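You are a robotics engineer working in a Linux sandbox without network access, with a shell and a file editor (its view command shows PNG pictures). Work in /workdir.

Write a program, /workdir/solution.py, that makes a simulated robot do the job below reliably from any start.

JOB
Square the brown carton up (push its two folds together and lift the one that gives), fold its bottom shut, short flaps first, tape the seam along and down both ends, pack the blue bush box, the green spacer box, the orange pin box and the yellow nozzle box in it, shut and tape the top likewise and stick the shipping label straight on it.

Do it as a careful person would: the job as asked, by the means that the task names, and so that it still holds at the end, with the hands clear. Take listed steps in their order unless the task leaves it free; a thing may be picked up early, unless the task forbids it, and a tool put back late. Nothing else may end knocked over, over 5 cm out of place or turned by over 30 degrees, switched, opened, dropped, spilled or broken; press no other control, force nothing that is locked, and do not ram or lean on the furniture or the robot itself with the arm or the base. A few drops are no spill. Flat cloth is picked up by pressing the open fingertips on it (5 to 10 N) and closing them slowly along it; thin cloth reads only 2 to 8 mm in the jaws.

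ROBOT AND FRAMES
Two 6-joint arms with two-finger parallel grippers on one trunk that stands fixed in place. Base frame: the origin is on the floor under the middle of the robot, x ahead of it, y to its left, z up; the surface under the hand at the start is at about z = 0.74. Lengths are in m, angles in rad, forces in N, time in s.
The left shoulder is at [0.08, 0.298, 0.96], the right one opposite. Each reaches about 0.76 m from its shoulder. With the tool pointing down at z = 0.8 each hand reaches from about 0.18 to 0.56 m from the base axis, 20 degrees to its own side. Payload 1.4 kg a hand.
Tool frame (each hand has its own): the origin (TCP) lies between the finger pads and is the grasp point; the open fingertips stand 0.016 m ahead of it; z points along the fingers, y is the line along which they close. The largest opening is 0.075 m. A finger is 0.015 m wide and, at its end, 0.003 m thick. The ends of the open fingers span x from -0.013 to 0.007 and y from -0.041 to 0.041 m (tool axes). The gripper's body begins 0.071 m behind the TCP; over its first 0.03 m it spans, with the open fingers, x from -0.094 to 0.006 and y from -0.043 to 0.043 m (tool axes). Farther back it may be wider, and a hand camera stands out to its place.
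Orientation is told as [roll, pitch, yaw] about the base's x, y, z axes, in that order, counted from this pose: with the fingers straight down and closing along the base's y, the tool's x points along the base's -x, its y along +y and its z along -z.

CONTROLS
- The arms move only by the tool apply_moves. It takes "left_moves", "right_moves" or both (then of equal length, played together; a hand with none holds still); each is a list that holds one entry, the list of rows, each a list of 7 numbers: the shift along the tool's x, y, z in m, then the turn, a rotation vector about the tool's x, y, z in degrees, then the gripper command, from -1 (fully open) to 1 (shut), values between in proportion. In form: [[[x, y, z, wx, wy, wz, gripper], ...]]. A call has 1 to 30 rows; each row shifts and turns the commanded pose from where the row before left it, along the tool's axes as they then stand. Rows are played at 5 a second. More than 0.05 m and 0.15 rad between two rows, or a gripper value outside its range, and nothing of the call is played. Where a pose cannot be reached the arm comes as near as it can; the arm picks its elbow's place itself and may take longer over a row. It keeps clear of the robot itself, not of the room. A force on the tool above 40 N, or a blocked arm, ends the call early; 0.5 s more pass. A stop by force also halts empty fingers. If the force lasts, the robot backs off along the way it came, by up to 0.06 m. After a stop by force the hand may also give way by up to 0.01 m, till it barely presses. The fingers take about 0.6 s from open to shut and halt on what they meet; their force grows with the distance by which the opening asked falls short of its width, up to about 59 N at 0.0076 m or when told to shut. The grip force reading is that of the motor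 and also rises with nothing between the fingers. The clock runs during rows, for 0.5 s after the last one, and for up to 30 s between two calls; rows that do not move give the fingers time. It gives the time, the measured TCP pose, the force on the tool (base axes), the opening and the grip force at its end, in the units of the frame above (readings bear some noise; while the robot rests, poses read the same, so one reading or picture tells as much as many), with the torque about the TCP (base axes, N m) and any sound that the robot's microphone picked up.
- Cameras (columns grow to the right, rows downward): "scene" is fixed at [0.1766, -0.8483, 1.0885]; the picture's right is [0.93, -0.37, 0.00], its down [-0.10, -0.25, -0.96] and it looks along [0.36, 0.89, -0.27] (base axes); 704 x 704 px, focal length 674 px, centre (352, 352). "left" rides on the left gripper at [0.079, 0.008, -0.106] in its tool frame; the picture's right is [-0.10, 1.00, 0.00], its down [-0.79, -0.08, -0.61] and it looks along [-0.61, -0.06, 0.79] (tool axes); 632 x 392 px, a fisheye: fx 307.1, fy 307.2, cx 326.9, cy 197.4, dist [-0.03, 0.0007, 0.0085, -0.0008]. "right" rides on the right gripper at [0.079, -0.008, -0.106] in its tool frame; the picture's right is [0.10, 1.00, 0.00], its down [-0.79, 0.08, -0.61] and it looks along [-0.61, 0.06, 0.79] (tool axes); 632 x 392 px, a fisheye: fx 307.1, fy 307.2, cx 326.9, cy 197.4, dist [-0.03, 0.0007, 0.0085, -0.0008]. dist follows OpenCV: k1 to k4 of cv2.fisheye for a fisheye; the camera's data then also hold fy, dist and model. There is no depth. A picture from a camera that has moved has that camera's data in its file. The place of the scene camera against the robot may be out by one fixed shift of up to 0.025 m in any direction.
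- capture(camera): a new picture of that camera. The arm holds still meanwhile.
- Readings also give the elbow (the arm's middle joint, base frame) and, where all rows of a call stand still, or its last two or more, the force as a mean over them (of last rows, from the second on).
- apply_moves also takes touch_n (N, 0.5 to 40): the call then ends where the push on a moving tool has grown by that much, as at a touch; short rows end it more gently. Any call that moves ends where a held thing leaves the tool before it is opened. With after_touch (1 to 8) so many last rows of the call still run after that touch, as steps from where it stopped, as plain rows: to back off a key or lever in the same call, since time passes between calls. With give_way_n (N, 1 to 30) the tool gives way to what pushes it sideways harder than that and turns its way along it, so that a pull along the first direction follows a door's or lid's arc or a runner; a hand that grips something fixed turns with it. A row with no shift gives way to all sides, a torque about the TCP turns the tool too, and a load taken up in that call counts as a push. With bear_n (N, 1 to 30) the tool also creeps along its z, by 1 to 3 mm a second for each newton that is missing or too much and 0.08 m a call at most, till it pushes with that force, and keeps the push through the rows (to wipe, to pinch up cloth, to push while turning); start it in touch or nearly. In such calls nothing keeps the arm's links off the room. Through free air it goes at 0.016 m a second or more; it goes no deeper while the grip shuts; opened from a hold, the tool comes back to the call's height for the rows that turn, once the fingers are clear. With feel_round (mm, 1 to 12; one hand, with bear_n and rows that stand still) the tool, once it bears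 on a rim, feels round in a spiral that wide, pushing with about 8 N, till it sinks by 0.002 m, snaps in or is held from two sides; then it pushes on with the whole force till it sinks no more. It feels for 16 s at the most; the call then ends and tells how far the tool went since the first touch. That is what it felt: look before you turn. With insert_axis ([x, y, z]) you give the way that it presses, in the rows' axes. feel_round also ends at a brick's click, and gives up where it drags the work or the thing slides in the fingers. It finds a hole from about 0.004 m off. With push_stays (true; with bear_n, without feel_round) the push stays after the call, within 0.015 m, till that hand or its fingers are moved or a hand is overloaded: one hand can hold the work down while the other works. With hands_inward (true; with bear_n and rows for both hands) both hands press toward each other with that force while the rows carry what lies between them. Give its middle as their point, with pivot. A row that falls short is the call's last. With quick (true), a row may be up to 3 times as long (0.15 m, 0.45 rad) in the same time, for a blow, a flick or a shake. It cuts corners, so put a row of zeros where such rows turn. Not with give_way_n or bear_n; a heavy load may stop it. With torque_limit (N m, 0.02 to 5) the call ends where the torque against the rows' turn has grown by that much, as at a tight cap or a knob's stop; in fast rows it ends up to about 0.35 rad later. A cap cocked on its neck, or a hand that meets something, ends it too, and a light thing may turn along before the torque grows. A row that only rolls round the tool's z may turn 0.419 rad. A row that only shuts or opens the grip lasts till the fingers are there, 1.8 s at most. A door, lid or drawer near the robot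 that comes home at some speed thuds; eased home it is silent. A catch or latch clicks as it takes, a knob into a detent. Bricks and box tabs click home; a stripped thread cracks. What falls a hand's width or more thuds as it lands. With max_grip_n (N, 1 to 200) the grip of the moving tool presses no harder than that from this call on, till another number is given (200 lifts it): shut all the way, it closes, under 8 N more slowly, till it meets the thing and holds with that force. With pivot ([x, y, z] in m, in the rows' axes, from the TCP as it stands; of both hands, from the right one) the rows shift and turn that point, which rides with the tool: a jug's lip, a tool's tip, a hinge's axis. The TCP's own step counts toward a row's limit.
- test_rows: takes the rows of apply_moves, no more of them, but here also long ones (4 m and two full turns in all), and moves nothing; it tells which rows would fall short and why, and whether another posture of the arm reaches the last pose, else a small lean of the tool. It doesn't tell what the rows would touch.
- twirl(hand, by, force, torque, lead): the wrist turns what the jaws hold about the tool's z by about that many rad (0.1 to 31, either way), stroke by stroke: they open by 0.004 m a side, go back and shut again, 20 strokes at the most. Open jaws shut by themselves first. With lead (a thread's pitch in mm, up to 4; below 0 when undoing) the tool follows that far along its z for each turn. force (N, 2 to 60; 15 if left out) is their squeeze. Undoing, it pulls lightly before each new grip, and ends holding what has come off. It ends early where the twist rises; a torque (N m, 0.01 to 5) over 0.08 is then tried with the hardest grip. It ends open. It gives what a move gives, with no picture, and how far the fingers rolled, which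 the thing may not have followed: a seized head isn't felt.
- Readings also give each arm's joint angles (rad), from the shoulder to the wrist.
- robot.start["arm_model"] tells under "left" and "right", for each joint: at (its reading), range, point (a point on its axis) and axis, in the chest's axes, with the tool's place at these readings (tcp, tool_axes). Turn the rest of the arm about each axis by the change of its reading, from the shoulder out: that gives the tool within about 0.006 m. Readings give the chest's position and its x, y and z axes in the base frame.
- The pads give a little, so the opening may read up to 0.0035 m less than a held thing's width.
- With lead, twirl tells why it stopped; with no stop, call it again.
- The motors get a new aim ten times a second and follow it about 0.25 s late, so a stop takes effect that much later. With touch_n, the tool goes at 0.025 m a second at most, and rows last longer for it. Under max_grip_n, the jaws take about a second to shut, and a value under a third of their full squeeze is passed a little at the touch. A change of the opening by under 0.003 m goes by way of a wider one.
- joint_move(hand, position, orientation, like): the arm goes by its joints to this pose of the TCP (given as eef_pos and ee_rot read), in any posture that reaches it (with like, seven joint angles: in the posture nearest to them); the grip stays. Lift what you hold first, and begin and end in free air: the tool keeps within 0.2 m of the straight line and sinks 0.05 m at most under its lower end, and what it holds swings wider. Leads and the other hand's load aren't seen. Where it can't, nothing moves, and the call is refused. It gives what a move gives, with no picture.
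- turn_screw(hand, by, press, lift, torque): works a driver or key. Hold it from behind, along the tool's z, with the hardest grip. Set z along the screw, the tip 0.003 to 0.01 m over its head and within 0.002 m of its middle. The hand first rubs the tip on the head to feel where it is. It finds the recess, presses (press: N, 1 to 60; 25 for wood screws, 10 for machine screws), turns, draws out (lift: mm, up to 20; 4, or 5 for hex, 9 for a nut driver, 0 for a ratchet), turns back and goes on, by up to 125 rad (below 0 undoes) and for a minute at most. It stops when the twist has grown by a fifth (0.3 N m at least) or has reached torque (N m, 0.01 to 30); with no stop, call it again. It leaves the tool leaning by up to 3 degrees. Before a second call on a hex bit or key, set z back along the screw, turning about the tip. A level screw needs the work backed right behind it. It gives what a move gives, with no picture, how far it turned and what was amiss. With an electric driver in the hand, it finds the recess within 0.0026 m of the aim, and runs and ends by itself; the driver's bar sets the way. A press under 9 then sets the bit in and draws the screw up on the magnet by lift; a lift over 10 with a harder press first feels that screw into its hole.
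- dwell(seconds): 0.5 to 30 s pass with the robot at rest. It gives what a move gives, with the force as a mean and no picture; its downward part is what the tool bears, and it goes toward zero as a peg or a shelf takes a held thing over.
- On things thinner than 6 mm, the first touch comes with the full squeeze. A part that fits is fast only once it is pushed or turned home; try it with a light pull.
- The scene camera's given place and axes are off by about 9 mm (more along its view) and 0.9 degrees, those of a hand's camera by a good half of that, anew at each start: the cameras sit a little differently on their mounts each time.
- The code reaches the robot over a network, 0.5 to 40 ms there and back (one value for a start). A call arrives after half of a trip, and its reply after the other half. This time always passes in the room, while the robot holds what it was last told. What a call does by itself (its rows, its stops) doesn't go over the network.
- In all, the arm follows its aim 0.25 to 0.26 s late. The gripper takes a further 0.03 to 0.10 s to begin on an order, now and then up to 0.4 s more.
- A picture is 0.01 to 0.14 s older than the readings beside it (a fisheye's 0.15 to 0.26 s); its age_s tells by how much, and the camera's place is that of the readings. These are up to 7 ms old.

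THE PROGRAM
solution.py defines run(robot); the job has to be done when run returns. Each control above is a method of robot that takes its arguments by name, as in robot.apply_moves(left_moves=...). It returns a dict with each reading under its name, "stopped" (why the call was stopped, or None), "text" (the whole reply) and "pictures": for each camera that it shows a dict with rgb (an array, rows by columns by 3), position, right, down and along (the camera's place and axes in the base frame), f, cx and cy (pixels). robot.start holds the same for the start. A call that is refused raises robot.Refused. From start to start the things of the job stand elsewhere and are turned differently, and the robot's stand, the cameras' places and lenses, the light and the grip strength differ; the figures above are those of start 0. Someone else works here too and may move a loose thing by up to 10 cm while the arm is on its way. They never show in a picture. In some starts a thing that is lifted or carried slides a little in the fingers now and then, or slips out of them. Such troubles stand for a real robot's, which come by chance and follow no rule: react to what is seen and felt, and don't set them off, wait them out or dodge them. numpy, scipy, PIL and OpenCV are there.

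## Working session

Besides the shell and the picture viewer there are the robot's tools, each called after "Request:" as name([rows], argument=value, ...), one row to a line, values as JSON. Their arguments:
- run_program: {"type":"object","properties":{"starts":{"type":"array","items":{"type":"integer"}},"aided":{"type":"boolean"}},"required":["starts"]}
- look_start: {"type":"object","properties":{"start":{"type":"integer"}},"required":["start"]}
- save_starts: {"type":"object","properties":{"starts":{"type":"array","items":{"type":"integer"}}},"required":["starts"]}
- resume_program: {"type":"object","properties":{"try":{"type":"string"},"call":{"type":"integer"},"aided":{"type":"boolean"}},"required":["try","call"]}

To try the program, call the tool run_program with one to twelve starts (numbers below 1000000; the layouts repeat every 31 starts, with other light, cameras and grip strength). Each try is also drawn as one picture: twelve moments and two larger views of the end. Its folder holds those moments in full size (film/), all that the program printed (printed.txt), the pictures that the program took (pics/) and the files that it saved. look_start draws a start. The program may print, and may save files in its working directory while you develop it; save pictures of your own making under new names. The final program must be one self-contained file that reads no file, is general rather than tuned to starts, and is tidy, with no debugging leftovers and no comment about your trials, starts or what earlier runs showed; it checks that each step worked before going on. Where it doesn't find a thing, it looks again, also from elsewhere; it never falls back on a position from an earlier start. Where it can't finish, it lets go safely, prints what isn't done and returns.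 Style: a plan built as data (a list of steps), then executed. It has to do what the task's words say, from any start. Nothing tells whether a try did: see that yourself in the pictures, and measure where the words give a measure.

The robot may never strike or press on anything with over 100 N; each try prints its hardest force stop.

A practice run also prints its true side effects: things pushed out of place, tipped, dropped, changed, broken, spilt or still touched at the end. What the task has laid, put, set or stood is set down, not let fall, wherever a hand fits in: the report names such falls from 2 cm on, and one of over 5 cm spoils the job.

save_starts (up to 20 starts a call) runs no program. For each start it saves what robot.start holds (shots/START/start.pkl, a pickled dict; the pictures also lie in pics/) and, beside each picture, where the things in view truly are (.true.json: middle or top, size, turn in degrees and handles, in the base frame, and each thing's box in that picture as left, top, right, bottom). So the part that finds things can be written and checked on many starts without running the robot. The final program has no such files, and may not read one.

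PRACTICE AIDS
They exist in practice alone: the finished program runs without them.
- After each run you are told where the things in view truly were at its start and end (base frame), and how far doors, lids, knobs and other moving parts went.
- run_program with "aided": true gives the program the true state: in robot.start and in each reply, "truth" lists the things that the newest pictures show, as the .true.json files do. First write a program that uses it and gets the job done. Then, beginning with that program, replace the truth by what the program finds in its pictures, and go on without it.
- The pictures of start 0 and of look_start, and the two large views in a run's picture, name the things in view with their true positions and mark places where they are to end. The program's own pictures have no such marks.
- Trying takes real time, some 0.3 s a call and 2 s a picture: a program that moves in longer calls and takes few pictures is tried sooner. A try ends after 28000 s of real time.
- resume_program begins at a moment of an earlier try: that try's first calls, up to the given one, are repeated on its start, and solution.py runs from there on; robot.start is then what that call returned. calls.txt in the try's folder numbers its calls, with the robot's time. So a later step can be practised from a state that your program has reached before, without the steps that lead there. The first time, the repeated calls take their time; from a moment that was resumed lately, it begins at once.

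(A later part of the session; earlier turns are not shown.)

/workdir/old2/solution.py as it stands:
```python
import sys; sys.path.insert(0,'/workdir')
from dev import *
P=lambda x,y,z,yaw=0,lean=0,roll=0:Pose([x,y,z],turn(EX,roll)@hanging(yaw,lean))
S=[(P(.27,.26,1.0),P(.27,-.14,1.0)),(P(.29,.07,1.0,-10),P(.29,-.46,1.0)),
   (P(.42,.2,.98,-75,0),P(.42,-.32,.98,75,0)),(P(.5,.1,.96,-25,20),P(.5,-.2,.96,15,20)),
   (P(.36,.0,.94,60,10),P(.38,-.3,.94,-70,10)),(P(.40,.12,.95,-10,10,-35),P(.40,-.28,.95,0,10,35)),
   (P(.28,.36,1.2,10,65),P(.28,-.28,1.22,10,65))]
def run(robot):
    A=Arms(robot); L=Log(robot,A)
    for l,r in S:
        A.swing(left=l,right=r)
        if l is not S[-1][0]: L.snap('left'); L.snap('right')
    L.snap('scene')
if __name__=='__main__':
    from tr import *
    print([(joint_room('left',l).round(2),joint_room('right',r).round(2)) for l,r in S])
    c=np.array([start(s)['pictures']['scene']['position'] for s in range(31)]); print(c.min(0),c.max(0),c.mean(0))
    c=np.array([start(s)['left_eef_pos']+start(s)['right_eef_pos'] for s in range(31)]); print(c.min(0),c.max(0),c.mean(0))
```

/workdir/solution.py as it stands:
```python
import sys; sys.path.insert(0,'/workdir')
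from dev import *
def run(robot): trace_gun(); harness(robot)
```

View /workdir/m.png

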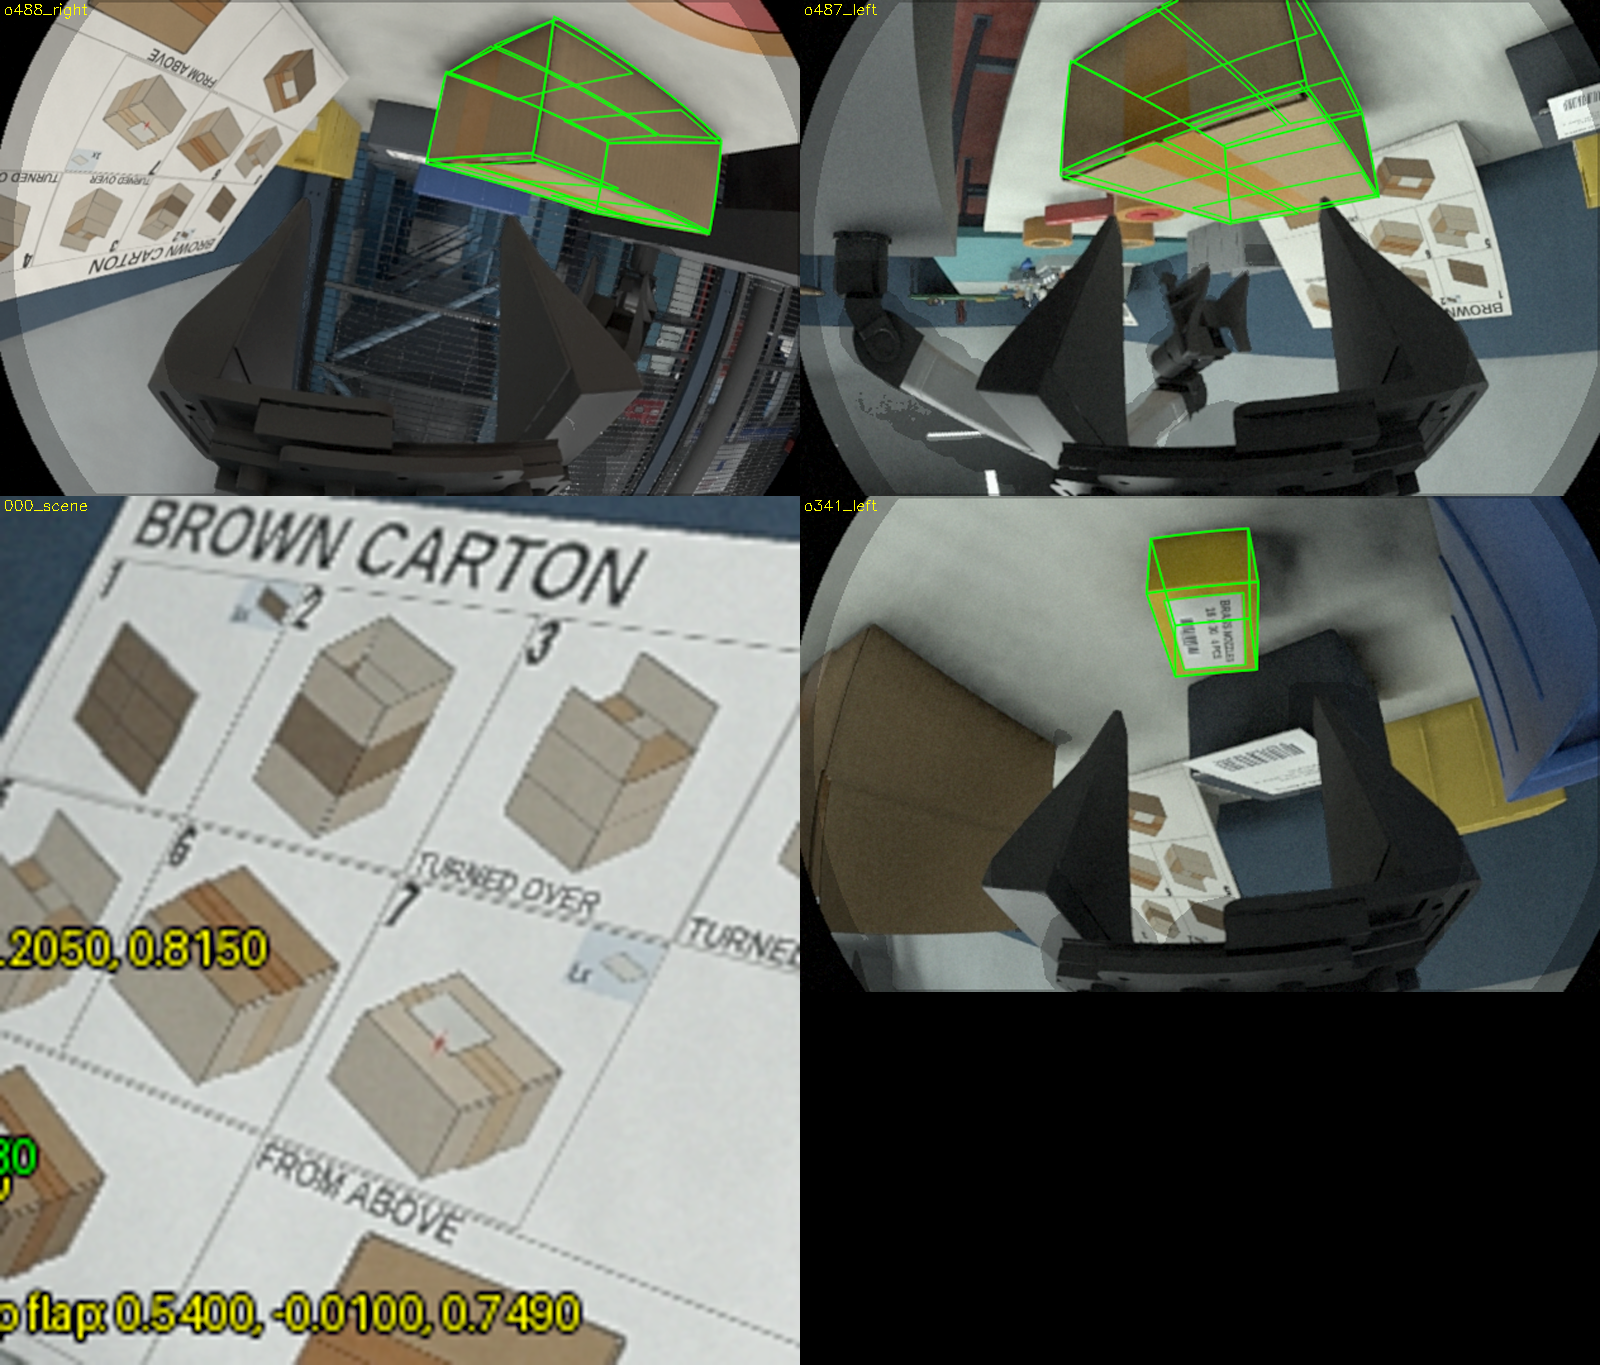

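```bash
cd /workdir; ls; wc -l src/*.py; cat dev.py; cat h.py; cat src/z_plan.py
```

```text
__pycache__
anch.pk
b1.py
camerr.pk
dev.py
ed.py
g.py
h.py
k1.py
lay.png
lay.py
lay2.py
layouts.pk
lf.sh
lg.sh
m.png
m1.png
m2.png
matches.pk
mont.py
o1.txt
o2.txt
old
old2
p1.py
p2.py
p3.py
p4.py
p5.py
p6.py
p7.py
pics
rows.pk
runs
s1.py
s2.py
s3.py
s4.py
shots
sim.py
solution.py
src
start0
t3.py
t4.py
tr.py
v.sh
z.png
  342 src/a_motion.py
  102 src/b_camera.py
  226 src/c_fit.py
  137 src/d_things.py
   64 src/e_poses.py
  166 src/f_bench.py
  164 src/g_job.py
   73 src/h_boxes.py
  222 src/i_carton.py
  123 src/j_flaps.py
  181 src/k_tape.py
   34 src/l_pack.py
   31 src/z_plan.py
 1865 total
import glob, os, sys, time, pickle, traceback, shutil
SRC=os.environ.get('SRC','/workdir/src')
_text=''
for _f in sorted(glob.glob(SRC+'/*.py')):
    _t=open(_f).read(); _text+=_t; exec(compile(_t, _f, 'exec'))
del run
np.set_printoptions(precision=3,suppress=True,linewidth=170)
mm=lambda v:'['+' '.join('%d'%round(1000*x) for x in np.ravel(v))+']'
rd=lambda v:'['+' '.join('%d'%round(x) for x in np.ravel(v))+']'
def draw(im,v,pts,col=(0,255,0),s=1,closed=False,pose=None):
    pts=np.array(pts,float)
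    if closed: pts=np.vstack([pts,pts[:1]])
    P=np.vstack([np.linspace(a,b,12) for a,b in zip(pts[:-1],pts[1:])])
    uv=(v.project(P,pose)+.5)*s-.5
    cv2.polylines(im,[np.round(np.clip(uv,-5000,5000)*8).astype(np.int32)],False,col,1,cv2.LINE_AA,3)
def canvas(v,s=1): return cv2.resize(np.ascontiguousarray(v.rgb[...,::-1]),None,fx=s,fy=s,interpolation=cv2.INTER_CUBIC)
def overlay(v,shapes,s=1):
    im=canvas(v,s); h=cv2.resize(v.hidden.astype(np.uint8),im.shape[1::-1])>0; im[h]=im[h]*.7
    for sh in shapes:
        if sh.carrier and not len(sh.values) and sh.carrier!=v.name: continue
        C=sh.build(sh.values); C=v.tools[sh.carrier]@C if sh.carrier else C
        for c,F in sh.parts:
            for f in F: draw(im,v,C[list(f)],s=s,closed=True)
    return im
class Proxy:
    def __init__(s,robot): s.robot,s.start,s.Refused,s.n,s.t=robot,robot.start,robot.Refused,0,robot.start['t']; s.T={}; s.now={}; s.job=None; s.note(robot.start); s.log=open('log.txt','w',1)
    def note(s,r):
        s.t=r.get('t',s.t)
        if r.get('truth'): s.now={x['name']:x for x in r['truth']}; s.T.update(s.now)
    def __getattr__(s,name):
        def call(**k):
            r=getattr(s.robot,name)(**k); s.n+=1; s.note(r)
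            who=[f for f in traceback.extract_stack()[:-1] if '/src' in f.filename and 'a_motion' not in f.filename and 'c_fit' not in f.filename or f.filename.endswith('solution.py')]
            o='#%d t%.0f %s'%(s.n,s.t,'>'.join('%s:%d'%(f.name,f.lineno) for f in who[-2:]))
            if name=='capture': r['pictures'][k['camera']]['call']=s.n; s.log.write(o+' '+k['camera']+'\n'); return r
            notes=[l[:130] for l in r['text'].split('\n') if not l.startswith(('left_','right_','t:','chest','stops so')) and 'joints allow' not in l]
            if notes and not all('heard: rip'==x for x in notes): print('  NOTE',o,*notes)
            for h in HANDS:
                if h+'_moves' in k: o+=' |%s %s F%s w%.1f'%(h[0],mm(r[h+'_eef_pos']),rd(r[h+'_contact_force']),1000*r[h+'_gripper_width'])
            s.log.write(o+' '+carton_text(s.now)+' '.join(notes)+'\n')
            return r
        return call
def carton_text(T):
    o=''
    for n,x in T.items():
        if n=='brown carton inside': o+='in%s y%s '%(mm(x['top']),x['yaw'])
        elif n=='brown carton': o+='c%s t%s '%(mm(x['centre']),x['tilt'])
    return o+' '.join('%s=%.0f'%(''.join(w[0] for w in n.split()[2:]),x['now']) for n,x in sorted(T.items()) if 'now' in x and (abs(x['now'])>2 or 'right wall' in n) and 'left wall' not in n and 'back wall' not in n)
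R=None; DRAWN={}
_view=Sight.view
def view(self,name,picture):
    v=_view(self,name,picture); v.call=picture.get('call',0)
    if R:
        pickle.dump(dict(name=name,pic=picture,T=R.now,last={k:x for k,x in self.arms.last.items() if k not in('pictures','truth')},errors=self.errors,white=self.white),open('v%03d.pkl'%v.call,'wb'))
        DRAWN[v.call]=(v,{})
    return v
Sight.view=view
_fit=Sight.fit
def fit(self,views,shapes,*a,**k):
    _fit(self,views,shapes,*a,**k)
    if R:
        for v in views:
            for sh in shapes: DRAWN.setdefault(v.call,(v,{}))[1][str(sh.parts)[:40]+str(sh.carrier)]=sh
        R.log.write('   fit '+' '.join('%s %s %s a%.2f n%d'%(sh.parts[0][0],mm(sh.values[:2]),np.round(sh.values[2:],3 if sh.carrier else 0).tolist(),sh.agreement,sh.sought) for sh in shapes if len(sh.values))+'\n')
Sight.fit=fit
def flush():
    for c,(v,sh) in DRAWN.items(): cv2.imwrite('o%03d_%s.png'%(c,v.name),overlay(v,sh.values()))
    DRAWN.clear()
def save(job,i):
    a=job.arms; r,l=a.robot,a.last; a.robot=None; a.last={k:x for k,x in l.items() if k not in('pictures','truth')}
    pickle.dump((job,i,R.n,R.T),open('state_%02d_%d_%.1f.pk'%(i,R.n,R.t),'wb')); a.robot,a.last=r,l
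def begin(robot,state=None):
    global R
    R=Proxy(robot); i=0
    if robot.start['t']>1:
        best=None
        for f in sorted(glob.glob('/workdir/runs/*/state_*.pk')):
            if abs(float(f.split('_')[-1][:-3])-robot.start['t'])<8:
                x=pickle.load(open(f,'rb')); e=sum(np.abs(vec(*x[0].arms.last[h+'_eef_pos'])-robot.start[h+'_eef_pos']).sum() for h in HANDS)+.002*abs(float(f.split('_')[-1][:-3])-robot.start['t'])
                if best is None or e<=best[0]: best=(e,f,x)
        job,i,R.n,T=best[2]; R.T={**T,**R.T}; print('from',best[1][14:],'%.4f'%best[0]); job.arms.robot=R; job.arms.last=robot.start
    else: job=Job(R)
    R.job=job; return job,i
def harness(robot,last=99,after=None):
    job,i=begin(robot)
    try:
        for i in range(i,min(last+1,len(PLAN))):
            title,step,*a=PLAN[i]; R.log.write('== %d %s\n'%(i,title)); step(job,*a); flush()
            job.arms.last=R.dwell(seconds=.5); save(job,i+1); print('ok',i,step.__name__,'#%d t%.0f'%(R.n,R.t),report(job,step.__name__))
        if after: after(job,R)
    except Failed as e: print('FAILED',i,'#%d'%R.n,e)
    except Exception: print(traceback.format_exc()[-900:])
    flush()
def report(job,name):
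    B=job.bench
    if name=='survey': return 'edge %.2f end %.2f bin%s sq%s %d w%s'%(B.edge,B.end,mm(B.bin.p[:2]),mm(B.squaring.p[:2]),round(B.squaring.yaw),mm(B.work.p[:2]))
    return carton_text(R.now) if name!='make_room' else ''
def state(run,i):
    return pickle.load(open(glob.glob('/workdir/runs/%s*/state_%02d_*'%(run,i))[0],'rb'))
def loadview(f):
    d=pickle.load(open(f,'rb'))
    class X: start=dict(d['last'],pictures={})
    S=Sight(Arms(X)); S.white=d['white']; S.errors=d['errors']; S.arms.offsets={h:S.errors[S.SLOTS[h]][:6] for h in HANDS}
    return S.view(d['name'],d['pic']),S,d['T']
def show(job,tag='',frame=None,hands=HANDS,at=TIP):
    A=job.arms; F=frame or Pose(); o='%s #%d'%(tag,R.n)
    for h in hands:
        m=A.pose(h); p=at[h] if isinstance(at,dict) else at
        o+=' |%s %s r%s F%s'%(h[0],mm(F.inv()@(m@p)),rd(F.R.T@np.degrees(rotvec(m.R@A.aim(h).R.T))),rd(F.R.T@A.force(h)))
    print(o,carton_text(R.now))
def mark(job,i):
    job.arms.last=R.dwell(seconds=.5); save(job,i); print('mark #%d'%R.n)
def snap(job,*cams): job.sight.look(*(cams or ['scene'])); flush()
def ang(n):
    v=[x['now'] for k,x in R.now.items() if k.endswith(n)]
    return v[0] if v else None
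FINE={}
_play=Arms.play
def play(self,legs,**k):
    names=[f.name for f in traceback.extract_stack()]
    hit=[n for n in names if n in FINE]
    if not hit or 'swing' in names: return _play(self,legs,**k)
    for leg in legs:
        r=_play(self,[leg],**k)
        if FINE[hit[-1]]: snap(R.job,*FINE[hit[-1]].split())
        if r: return r
Arms.play=play
_begin=begin
def begin(robot):
    job,i=_begin(robot)
    for k,v in vars(Bench()).items(): vars(job.bench).setdefault(k,v)
    return job,i
def true_gun(A,gr):
    x=[x for x in A.last['truth'] if 'gun' in x['name']][0]; G=A.pose('right')@gr.inv()
    def mk(v): return Pose(G.p+v[:3],Rotation.from_rotvec(v[3:]).as_matrix()@G.R)
    def f(v):
        g=mk(v); r=[(g@vec(.0934,.017,0)-x['centre'])/.0003,[(np.degrees(np.arccos(g.R[2,2]))-x['tilt'])/.3,wrap(g.yaw-x['yaw'])/.3*min(1,3*np.hypot(*g.R[:2,0]))],v[:3]/.01,v[3:]/.03]
        if 'handles' in x: r.append((g.p-x['handles'][0])/.0003)
        return np.concatenate(r)
    return mk(least_squares(f,np.zeros(6)).x)
def gs(job,t=''):
    A=job.arms; K=job.bench.standing; gr=TAPING_GRIP
    f=lambda g:'%s s%.0f h%.0f t%.0f'%(mm(g@ROLLER),np.degrees(np.arcsin(g.R[2,2])),np.degrees(np.arcsin(g.R[0,2])),np.degrees(np.arctan2(g.R[0,0],-g.R[2,0])))
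    try: tr=f(K.inv()@true_gun(A,gr))
    except Exception: tr='?'
    c=R.now.get('brown carton')
    o='%s r%s true%s c%s %s'%(t,mm(K.inv()@A.pose('right')@gr.inv()@ROLLER),tr,mm(K.inv()@vec(*c['centre'])) if c else '',A.heard)
    q=arm_posture('right',A.pose('right'))[0]; J=twists('right',q); P=A.pose('right'); g=P@gr.inv()
    tau=STIFFNESS*(arm_posture('right',A.aim('right'))[0]-q)-J@np.r_[GUN_WEIGHT,np.cross(g@GUN_MIDDLE-P.p,GUN_WEIGHT)]
    M=J[:,:3]+np.cross(J[:,3:],g@ROLLER-P.p); w=vec(1,1,1,8,8,8)[:,None]; o+=' E'+rd(K.R.T@np.linalg.lstsq(M*w,tau*w[:,0],rcond=None)[0])
    open('gun.txt','a').write(o+'\n')
def trace_gun():
    _go=Arms.go
    def go(self,hand,*a,**k):
        r=_go(self,hand,*a,**k)
        if 'roll_tape' in [f.name for f in traceback.extract_stack()]: gs(R.job,str(R.n))
        return r
    Arms.go=go
_tc=tape_contrast
def tape_contrast(*a):
    r=_tc(*a)
    if R: R.log.write(('%.2f'%r if r is not None else '-')+(' ' if a[2] is not SEAM[-1][0] else ' contrast\n'))
    return r
import sys; sys.path.insert(0,'/workdir')
from dev import *
def run(robot): harness(robot)


PLAN = [
    ("look the table over", survey),
    ("make room for the carton", make_room),
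    ("square the carton up", square_up),
    ("stand it bottom up", stand_bottom_up),
    ("bring it to the working place", steer),
    ("fold the bottom shut", fold_flaps),
    ("tape the bottom", tape_seam),
    ("turn the carton over", turn_over),
    ("bring it to the working place again", steer),
    ("pack the blue bush box", pack, "blue"),
    ("pack the green spacer box", pack, "green"),
    ("pack the orange pin box", pack, "orange"),
    ("pack the yellow nozzle box", pack, "yellow"),
    ("fold the top shut", fold_flaps),
    ("tape the top", tape_seam),
]


def run(robot):
    job = Job(robot)
    for number, (_, step, *details) in enumerate(PLAN):
        try:
            step(job, *details)
        except (Failed, robot.Refused) as trouble:
            print(f"Stopped: {trouble}.")
            print("Not done: " + "; ".join(title for title, *_ in PLAN[number:]) + ".")
            return
    print("Done.")
```

```bash
cd /workdir; cat src/a_motion.py src/g_job.py
```

```text
from functools import lru_cache, partial
from itertools import islice, product

import cv2
import numpy as np
from scipy import ndimage
from scipy.optimize import least_squares
from scipy.spatial.transform import Rotation

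HANDS = ("left", "right")
SIDE = {"left": 1.0, "right": -1.0}
TABLE = 0.74
EX, EY, EZ = np.eye(3)
DOWN = np.diag([-1.0, 1.0, -1.0])
OPENING = 0.075
WRIST = np.array([-0.044, 0.0, -0.1663])
UPPER_ARM, FOREARM, WRIST_LINK, BEND = 0.264, 0.2522, 0.074, 0.24
JOINT_RANGE = np.array([[-2.58, 2.58], [-1.536, 2.059], [0.035, 3.054],
                        [-1.536, 1.536], [0.035, 3.107], [-2.059, 2.059]])
STIFFNESS = np.array([325.0, 320.0, 320.0, 13.5, 13.5, 11.0])
TIP = np.array([0.0, 0.0, 0.016])
CAMERA = np.array([0.079, 0.0, -0.106])


class Failed(Exception):
    """A step could not be done."""


def vec(*values):
    return np.array(values, float)


def unit(v):
    v = np.asarray(v, float)
    return v / np.linalg.norm(v)


def turn(axis, degrees):
    return cv2.Rodrigues(unit(axis) * np.radians(degrees))[0]


def sin(degrees):
    return np.sin(np.radians(degrees))


def cos(degrees):
    return np.cos(np.radians(degrees))


def rotvec(matrix):
    return Rotation.from_matrix(matrix).as_rotvec()


def wrap(degrees, period=360.0):
    return (degrees + period / 2) % period - period / 2


class Pose:
    """A rigid placement; `a @ b` chains placements or maps points."""

    def __init__(self, p=(0, 0, 0), R=None):
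        self.p = np.array(p, float)
        self.R = np.eye(3) if R is None else np.array(R, float)

    def __matmul__(self, other):
        if isinstance(other, Pose):
            return Pose(self.p + self.R @ other.p, self.R @ other.R)
        return np.asarray(other, float) @ self.R.T + self.p

    def inv(self):
        return Pose(-self.R.T @ self.p, self.R.T)

    def moved(self, shift):
        return Pose(self.p + shift, self.R)

    def ahead(self, distance):
        return self.moved(self.R[:, 2] * distance)

    def turned(self, axis, degrees, about=None):
        about = self.p if about is None else np.asarray(about, float)
        R = turn(axis, degrees)
        return Pose(about + R @ (self.p - about), R @ self.R)

    def toward(self, other, share):
        step = Rotation.from_rotvec(share * rotvec(self.R.T @ other.R)).as_matrix()
        return Pose(self.p + share * (other.p - self.p), self.R @ step)

    def apart(self, other):
        return np.linalg.norm(other.p - self.p), np.linalg.norm(rotvec(self.R.T @ other.R))

    @property
    def yaw(self):
        return np.degrees(np.arctan2(self.R[1, 0], self.R[0, 0]))


def tool_axes(along, closing):
    """Tool orientation with the fingers pointing `along` and tool y near `closing`."""
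    z = unit(along)
    y = unit(np.asarray(closing, float) - z * np.dot(closing, z))
    return np.column_stack([np.cross(y, z), y, z])


def hanging(yaw=0.0, lean=0.0):
    """Fingers down, tips leaning ahead by `lean`, the whole turned by `yaw`."""
    return turn(EZ, yaw) @ turn(EY, -lean) @ DOWN


def shoulder(hand):
    return vec(0.06, 0.3 * SIDE[hand], 0.96)


def bearing(hand, point):
    d = np.asarray(point)[:2] - shoulder(hand)[:2]
    return np.degrees(np.arctan2(d[1], d[0]))


def arm_posture(hand, pose):
    """Joint angles, room left to the nearest joint end (rad) and the arm's joint points."""
    wrist = pose @ WRIST
    d = wrist - shoulder(hand)
    azimuth = np.arctan2(d[1], d[0])
    out = vec(np.cos(azimuth), np.sin(azimuth), 0)
    across = vec(-out[1], out[0], 0)
    z = pose.R[:, 2]
    swing = np.arcsin(np.clip(z @ across, -1, 1))
    pitch = np.arctan2(z[2], z @ out)
    link = out * np.cos(pitch) + EZ * np.sin(pitch)
    normal = np.cross(across, link)
    roll = np.arctan2(np.cross(normal, pose.R[:, 0]) @ z, normal @ pose.R[:, 0])
    root = shoulder(hand) + 0.02 * out
    end = wrist - WRIST_LINK * link
    r, h = (end - root) @ out, (end - root)[2]
    cosine = (r * r + h * h - UPPER_ARM ** 2 - FOREARM ** 2) / (2 * UPPER_ARM * FOREARM)
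    elbow = np.arccos(np.clip(cosine, -1, 1))
    rise = np.arctan2(h, r) + np.arctan2(FOREARM * np.sin(elbow), UPPER_ARM + FOREARM * np.cos(elbow))
    q = vec(-SIDE[hand] * azimuth, np.pi / 2 - rise, elbow + BEND, rise - elbow - pitch - BEND,
            np.pi / 2 + SIDE[hand] * swing, -SIDE[hand] * roll)
    room = min(np.min(q - JOINT_RANGE[:, 0]), np.min(JOINT_RANGE[:, 1] - q), 2.0 * (0.985 - cosine))
    joints = [root, root + UPPER_ARM * (out * np.cos(rise) + EZ * np.sin(rise)), end, wrist]
    return q, room, joints


def arm_pose(hand, q):
    """The tool pose at the given joint angles."""
    lean = np.degrees(np.pi - q[1] - q[2] - q[3])
    R = hanging(np.degrees(-SIDE[hand] * q[0]), lean)
    out = turn(EZ, np.degrees(-SIDE[hand] * q[0])) @ EX
    wrist = shoulder(hand) + 0.02 * out + WRIST_LINK * R[:, 2]
    for length, rise in ((UPPER_ARM, np.pi / 2 - q[1]), (FOREARM, np.pi / 2 - q[1] - q[2] + BEND)):
        wrist += length * (out * np.cos(rise) + EZ * np.sin(rise))
    R = R @ turn(EX, -SIDE[hand] * np.degrees(q[4] - np.pi / 2)) @ turn(EZ, -SIDE[hand] * np.degrees(q[5]))
    return Pose(wrist - R @ WRIST, R)


def joint_room(hand, pose):
    return arm_posture(hand, pose)[1]


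def twists(hand, q):
    """How the tool shifts and turns with each joint."""
    pose = arm_pose(hand, q)
    others = [arm_pose(hand, q + step) for step in 1e-5 * np.eye(6)]
    return np.array([np.r_[other.p - pose.p, rotvec(other.R @ pose.R.T)] for other in others]) / 1e-5


def reachable_angles(hand, pose, offsets=0.0):
    """Joint readings for the pose, turned as little as need be about the fingertips."""
    q = arm_posture(hand, pose)[0]
    low, high = JOINT_RANGE[:, 0] + vec(0.02, 0.02, 0.42, 0.02, 0.02, 0.02), JOINT_RANGE[:, 1] - 0.02
    if np.all((q - offsets > low) & (q - offsets < high)):
        return q - offsets

    def misses(angles):
        other = arm_pose(hand, angles + offsets)
        return np.r_[other @ TIP - pose @ TIP, 0.03 * rotvec(pose.R.T @ other.R)]

    return least_squares(misses, np.clip(q - offsets, low + 0.01, high - 0.01), bounds=(low, high), max_nfev=15).x


def loaded(hand, pose, force, at=None, moment=(0, 0, 0)):
    """The pose to command so that the soft arm stands at `pose` while it exerts a force at a point."""
    q = reachable_angles(hand, pose)
    lever = (pose @ TIP if at is None else at) - pose.p
    return arm_pose(hand, q + twists(hand, q) @ np.r_[force, np.cross(lever, force) + moment] / STIFFNESS)


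def fingertip(point, axes, across=0.0):
    """The tool pose that puts the fingers' end, `across` off their middle, on a point."""
    return Pose(point - axes @ (TIP + across * EY), axes)


def chain(start, end, count):
    return np.linspace(start, end, count)


@lru_cache(maxsize=64)
def gripper_balls(gap):
    """Balls (x, y, z, radius in tool axes) that fill the gripper and its camera."""
    balls = [chain((-0.044, 0, -0.10, 0.031), (-0.044, 0, -0.166, 0.033), 4),
             chain((-0.01, 0, -0.135, 0.008), (0.07, 0, -0.128, 0.008), 6), [(0.09, 0, -0.118, 0.017)]]
    balls += [chain((-0.08, y, -0.071, 0.015), (-0.008, y, -0.071, 0.015), 4) for y in (-0.03, 0, 0.03)]
    for side in (-1, 1):
        for x, z, r in ((-0.002, 0.013, 0.003), (-0.007, 0.004, 0.004), (0.001, 0.004, 0.004), (-0.012, -0.008, 0.005),
                        (0, -0.008, 0.006), (-0.025, -0.023, 0.007), (-0.003, -0.024, 0.009), (-0.005, -0.043, 0.012),
                        (-0.04, -0.04, 0.01), (-0.065, -0.05, 0.008), (-0.086, -0.055, 0.008)):
            balls.append([(x, side * (gap / 2 + r), z, r)])
    return np.vstack(balls)


def carried(pose, balls):
    return np.c_[pose @ balls[:, :3], balls[:, 3]]


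def arm_balls(hand, pose, gap):
    """Balls (base frame) that fill the whole arm."""
    root, elbow, end, wrist = arm_posture(hand, pose)[2]
    motor = unit(np.cross(wrist - end, np.cross(EZ, root - shoulder(hand))))
    bend = unit(np.cross(end - elbow, np.cross(EZ, root - shoulder(hand))))
    links = ((wrist, end, 0.036, 3), (wrist + 0.04 * motor, wrist + 0.07 * motor, 0.034, 2),
             (end, elbow + 0.06 * bend, 0.036, 8), (elbow, root, 0.042, 7))
    return np.vstack([carried(pose, gripper_balls(gap))] + [chain((*a, r), (*b, r), n) for a, b, r, n in links])


def ball_gap(some, others):
    return np.min(np.linalg.norm(some[:, None, :3] - others[:, :3], axis=2) - some[:, None, 3] - others[:, 3])


def body_gap(hand, pose, balls):
    """How far balls that ride with the tool keep from the shoulders and their own upper arm."""
    root, elbow, *_ = arm_posture(hand, pose)[2]
    body = [chain((*root, 0.06), (*elbow, 0.05), 6), chain((0.05, -0.3, 0.94, 0.08), (0.05, 0.3, 0.94, 0.08), 2)]
    return ball_gap(carried(pose, balls), np.vstack(body))


class Arms:
    """Turns true tool poses into the rows that the robot plays, allowing for the joints' offsets."""

    def __init__(self, robot):
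        self.robot = robot
        self.last = robot.start
        self.offsets = {h: np.zeros(6) for h in HANDS}
        self.sent = {h: self.reading(h) for h in HANDS}
        self.gap = {h: self.width(h) for h in HANDS}
        self.heard = ""

    def reading(self, hand):
        R = Rotation.from_euler("xyz", self.last[hand + "_ee_rot"]).as_matrix()
        return Pose(self.last[hand + "_eef_pos"], R @ DOWN)

    def corrected(self, hand, pose):
        return arm_pose(hand, arm_posture(hand, pose)[0] + self.offsets[hand])

    def pose(self, hand):
        return self.corrected(hand, self.reading(hand))

    def aim(self, hand):
        return self.corrected(hand, self.sent[hand])

    def width(self, hand):
        return self.last[hand + "_gripper_width"]

    def force(self, hand):
        return np.array(self.last.get(hand + "_mean force", self.last[hand + "_contact_force"]))

    def play(self, legs, speed=0.2, spin=40.0, **options):
        """Each leg names a pose and/or a gap ("left_gap") per hand, and may set speed, spin or rows.

        Returns why the move ended early, or None."""
        hands = [h for h in HANDS if any(h in leg or h + "_gap" in leg for leg in legs)]
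        at, gap = {h: self.aim(h) for h in hands}, dict(self.gap)
        track = []
        for leg in legs:
            count = leg.get("rows", 1)
            for h in hands:
                far, angle = at[h].apart(leg.get(h, at[h]))
                count = max(count, far / min(0.046, leg.get("speed", speed) / 5),
                            angle / min(0.14, np.radians(leg.get("spin", spin)) / 5))
                gap[h] = leg.get(h + "_gap", gap[h])
            for share in np.linspace(0, 1, int(np.ceil(count - 1e-6)) + 1)[1:]:
                poses = {h: arm_pose(h, reachable_angles(h, at[h].toward(leg.get(h, at[h]), share), self.offsets[h]))
                         for h in hands}
                before = track[-1][0] if track else self.sent
                parts = 1 + int(max(np.max(before[h].apart(poses[h]) / vec(0.0495, 0.149)) for h in hands))
                track += [({h: before[h].toward(poses[h], (i + 1) / parts) for h in hands}, dict(gap))
                          for i in range(parts)]
            at = {h: leg.get(h, at[h]) for h in hands}
        self.heard = ""
        for first in range(0, len(track), 30):
            rows, sent = {h: [] for h in hands}, dict(self.sent)
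            for poses, gaps in track[first:first + 30]:
                for h in hands:
                    step = sent[h].inv() @ poses[h]
                    grip = float(np.clip(1 - 2 * gaps[h] / OPENING, -1, 1))
                    rows[h].append([*step.p.tolist(), *np.degrees(rotvec(step.R)).tolist(), grip])
                    sent[h], self.gap[h] = poses[h], gaps[h]
            self.last = self.robot.apply_moves(**{h + "_moves": [rows[h]] for h in hands}, **options)
            self.sent = sent
            self.heard += " ".join(line for line in self.last["text"].splitlines() if "heard" in line)
            if self.last["stopped"] or "out of reach" in self.last["text"]:
                self.sent.update({h: self.reading(h) for h in hands})
                return self.last["stopped"] or "out of reach"
        return None

    def go(self, hand, *poses, gap=None, **options):
        legs = [{hand: pose} for pose in poses]
        if gap is not None:
            legs[0][hand + "_gap"] = gap
        return self.play(legs, **options)

    def lag(self, hand, pose):
        return np.linalg.norm(self.pose(hand) @ TIP - pose @ TIP)

    def follow(self, legs, force=9.0, **options):
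        """Play the legs one by one, each time aiming further by what the arms gave way, up to about `force`."""
        most = force * vec(0.5, 0.6, 0.4, 0.24, 0.18, 0.1) / STIFFNESS
        for leg in legs:
            further = {}
            for h in set(HANDS) & set(leg):
                give = arm_posture(h, self.aim(h))[0] - arm_posture(h, self.pose(h))[0]
                further[h] = arm_pose(h, reachable_angles(h, leg[h]) + np.clip(0.9 * give, -most, most))
            trouble = self.play([{**leg, **further}], **options)
            if trouble or any(self.lag(h, leg[h]) > 0.025 for h in further):
                return trouble or "held up"
        return None

    def bear(self, hand, pose, force):
        """Press with a force on a surface that lies about where the pose has the fingertips."""
        self.go(hand, pose, loaded(hand, pose, 0.6 * force), speed=0.08)
        met = pose.moved(unit(force) * (unit(force) @ (self.pose(hand) @ TIP - pose @ TIP)))
        self.go(hand, loaded(hand, met, force), speed=0.08)
        return met

    def swing(self, *goals, **options):
        """Free move through the given legs along straight lines in joint space."""
        at, legs = {h: arm_posture(h, self.aim(h))[0] for h in HANDS}, []
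        for goal in goals:
            ends = {h: reachable_angles(h, goal[h]) for h in HANDS if h in goal}
            count = 1 + int(max(np.abs(q - at[h]).max() for h, q in ends.items()) / 0.1)
            legs += [{**goal, **{h: arm_pose(h, at[h] + (q - at[h]) * (i + 1) / count) for h, q in ends.items()}}
                     for i in range(count)]
            at.update(ends)
        return self.play(legs, speed=0.3, spin=42.0, **options)


# Place, yaw, lean and roll of the left and the right hand for each pair of survey pictures.
SURVEY = (((0.27, 0.26, 1.0, 0, 0, 0), (0.27, -0.14, 1.0, 0, 0, 0)),
          ((0.29, 0.07, 1.0, -10, 0, 0), (0.32, -0.51, 1.0, 0, 5, 0)),
          ((0.42, 0.2, 0.98, -75, 0, 0), (0.42, -0.32, 0.98, 75, 0, 0)),
          ((0.5, 0.1, 0.96, -25, 20, 0), (0.5, -0.2, 0.96, 15, 20, 0)),
          ((0.36, 0.0, 0.94, 60, 10, 0), (0.38, -0.3, 0.94, -70, 10, 0)),
          ((0.4, 0.12, 0.95, -10, 10, -35), (0.4, -0.28, 0.95, 0, 10, 35)))


def resting(hand):
    return Pose((0.27, 0.33 * SIDE[hand], 1.02), hanging(-15 * SIDE[hand], 15))


def steepest(profile, first):
    """Where a profile, sampled from `first` on, rises most."""
    return first + CELL * (np.argmax(np.convolve(profile, np.repeat((1, -1), 8), "valid")) + 7.5)


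class Job:
    """The robot with what it knows; moves it through free air and finds things."""

    def __init__(self, robot):
        self.arms = Arms(robot)
        self.sight = Sight(self.arms)
        self.bench = Bench()
        self.loads = dict.fromkeys(HANDS)

    def balls(self, hand, pose):
        balls = arm_balls(hand, pose, round(max(self.arms.gap[hand], self.arms.width(hand)), 3))
        return balls if self.loads[hand] is None else np.vstack([balls, carried(pose, self.loads[hand])])

    def route(self, hand, goal):
        """The poses by way of which the hand gets to the goal with most room."""
        obstacles, other = self.bench.obstacles(), HANDS[hand == "left"]
        other_arm = self.balls(other, self.arms.aim(other))

        def room(q):
            pose = arm_pose(hand, q)
            balls = self.balls(hand, pose)
            own = min(body_gap(hand, pose, part) for part in (gripper_balls(0.0), self.loads[hand]) if part is not None)
            return np.array([thing.clearance(balls) for thing in obstacles] + [ball_gap(balls, other_arm) - 0.01, own])

        def lifted(pose, up, back):
            return reachable_angles(hand, pose.moved(up * EZ - back * turn(EZ, bearing(hand, pose.p)) @ EX))

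        ways = ((0, 0), (0.06, 0), (0.13, 0.02), (0.05, 0.09), (0.22, 0.05), (0.16, 0.14), (0.32, 0.1))
        stops = [lifted(pose, *way) for pose in (self.arms.aim(hand), goal) for way in ways]
        first, last = 0, len(ways)
        at_ends = [room(stops[first]), room(stops[last])]

        @lru_cache(maxsize=None)
        def lack(a, b):
            worst = 0.0
            for q in np.linspace(stops[a], stops[b], 2 + int(np.abs(stops[a] - stops[b]).max() / 0.07)):
                wanted = [np.minimum(rooms - 0.002 + 0.05 * np.abs(q - stops[end]).max(), 0.025)
                          for rooms, end in zip(at_ends, (first, last))]
                worst = max(worst, np.max(np.minimum(*wanted) - room(q)))
            return worst

        best = None
        for a, b in sorted(product(range(last), range(last, 2 * last)), key=sum):
            short = max(lack(first, a), lack(a, b), lack(b, last))
            if best is None or short < best[0] - 0.001:
                best = (short, a, b)
            if short < 0.001:
                break
        return [arm_pose(hand, stops[i]) for i in best[1:] if i not in (first, last)] + [goal]

    def travel(self, hand, goal, gap=None):
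        legs = [{hand: pose} for pose in self.route(hand, goal)]
        if gap is not None:
            legs[-1][hand + "_gap"] = gap
        return self.arms.swing(*legs)

    def go_and_see(self, hand, target, distance, elsewhere=False):
        """Bring the hand to where its camera has a good view of the target."""
        now, other = self.arms.aim(hand).p, HANDS[hand == "left"]
        obstacles, other_arm = self.bench.obstacles(), self.balls(other, self.arms.aim(other))
        choices = []
        for radius, aside, z in product((0.2, 0.28, 0.36, 0.44), (0, 20, -20, 40, -40, 60, -60), (-0.04, 0.03, 0.1)):
            place = shoulder(hand) + turn(EZ, bearing(hand, target) + aside) @ vec(radius, 0, z)
            pose, poor = watching(hand, target, place)
            poor += 3 * abs(np.linalg.norm(pose @ CAMERA - target) - distance) + 2 * max(0, 0.05 - SIDE[hand] * place[1])
            choices.append((poor - z + elsewhere * (np.linalg.norm(place - now) < 0.11), pose))
        for _, pose in sorted(choices, key=lambda choice: choice[0]):
            balls = self.balls(hand, pose)
            if min(thing.clearance(balls) for thing in obstacles) > 0.03 and ball_gap(balls, other_arm) > 0.05:
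                return self.travel(hand, pose)
        return None

    def pattern(self, name, floor=TABLE):
        """What to search for: layers, the shape to fit, the yaws to try and the least score."""
        if name in BOXES:
            size = self.bench.sizes[name]
            return box_layers(name, size, floor), partial(box_shape, name, size, floor), range(0, 180, 12), 0.25
        return {"flat": (flat_layers(), flat_shape, range(-60, 61, 5), 0.4),
                "gun": (gun_layers(), gun_shape, range(-180, 180, 6), 0.25),
                "feeder": (feeder_layers(), feeder_shape, range(-90, 91, 8), 0.2)}[name]

    def spot(self, name, views, near=None):
        """The thing's shape as the views show it, or None."""
        layers, shape_at, yaws, least = self.pattern(name, TABLE if near is None else near.p[2])
        region = WORKTOP
        if near is not None:
            shape = shape_at((*near.p[:2], near.yaw))
            self.sight.fit(views, [shape], (20, 10, 5, 3))
            if shape.agreement > 0.7:
                return shape
            region = grown(np.repeat(near.p[:2], 2), 0.13 + 1.42 * max(np.abs(layer[3]).max() for layer in layers))
            region = (max(region[0], self.bench.edge - 0.01), *region[1:])
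        values, score = search([v for v in views if v.name in HANDS], layers, region, yaws)
        shape = shape_at(values)
        self.sight.fit(views, [shape])
        return shape if score > least and shape.agreement > 0.35 else None

    def find(self, name, hand, near):
        """Where the thing is: looks from where the hand stands, then from further back."""
        views = []
        for distance in (None, 0.28, 0.34, 0.4):
            if distance:
                self.go_and_see(hand, near.p, distance, elsewhere=True)
            views += self.sight.look(hand)
            shape = self.spot(name, views[-1:], near) or (distance and self.spot(name, views))
            if shape:
                return placed(*shape.values, near.p[2])
        raise Failed(f"the {name} {'box ' * (name in BOXES)}is not to be seen")


def survey(job):
    """Look the table over, learn how the cameras and joints are off, and find everything."""
    arms, sight, bench = job.arms, job.sight, job.bench
    views = []
    for pair in SURVEY:
        poses = {h: Pose(p[:3], turn(EX, p[5]) @ hanging(*p[3:5])) for h, p in zip(HANDS, pair)}
        arms.swing({**poses, "left_gap": OPENING, "right_gap": OPENING})
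        views += sight.look(*HANDS)
    arms.swing({h: resting(h) for h in HANDS})
    scene, fingers = sight.look("scene"), [finger_shape(h) for h in HANDS]
    sight.fit(views, fingers, (30, 15, 6, 3), learn=True)
    values, _ = search(views, flat_layers(), WORKTOP, range(-60, 61, 5))
    sight.fit(views + scene, fingers + [flat_shape(values)], (30, 15, 8, 4), learn=True)
    for view in views + scene:
        sight.hide_arms(view)
    shapes = {name: job.spot(name, views) for name in ("flat", "gun", "feeder", *BOXES)}
    for hand, y in (("left", 0.3), ("left", 0.05), ("right", -0.55), ("right", -0.25)):
        if not all(shapes.values()):
            arms.swing({hand: watching(hand, vec(0.6, y, TABLE), vec(0.4, y, 1.02))[0]})
            views += sight.look(hand)
            arms.swing({hand: resting(hand)})
            shapes = {name: shape or job.spot(name, views[-1:]) or job.spot(name, views) for name, shape in shapes.items()}
    if not all(shapes.values()):
        raise Failed("not found: " + ", ".join(name for name in shapes if not shapes[name]))
    sight.fit(views + scene, fingers + list(shapes.values()), (8, 4, 3), learn=True)
    bench.flat, bench.feeder = shapes["flat"].place, shapes["feeder"].place
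    bench.gun = bench.gun_home = shapes["gun"].place
    bench.boxes = {name: shapes[name].place for name in BOXES}
    bench.carton = flat_block(bench.flat)
    bench.bin = placed(*search(views, bin_layers(), WORKTOP, range(-20, 21, 10))[0])
    bench.edge = steepest(evidence(views, "white", level_grid((0.15, 0.45, -0.6, 0.3), TABLE)).mean(0), 0.15)
    strip = level_grid((bench.edge + 0.01, bench.edge + 0.15, 0.25, 0.65), TABLE)
    bench.end = steepest(-evidence(views, "white", strip).mean(1), 0.25)
    bench.choose_places()
```

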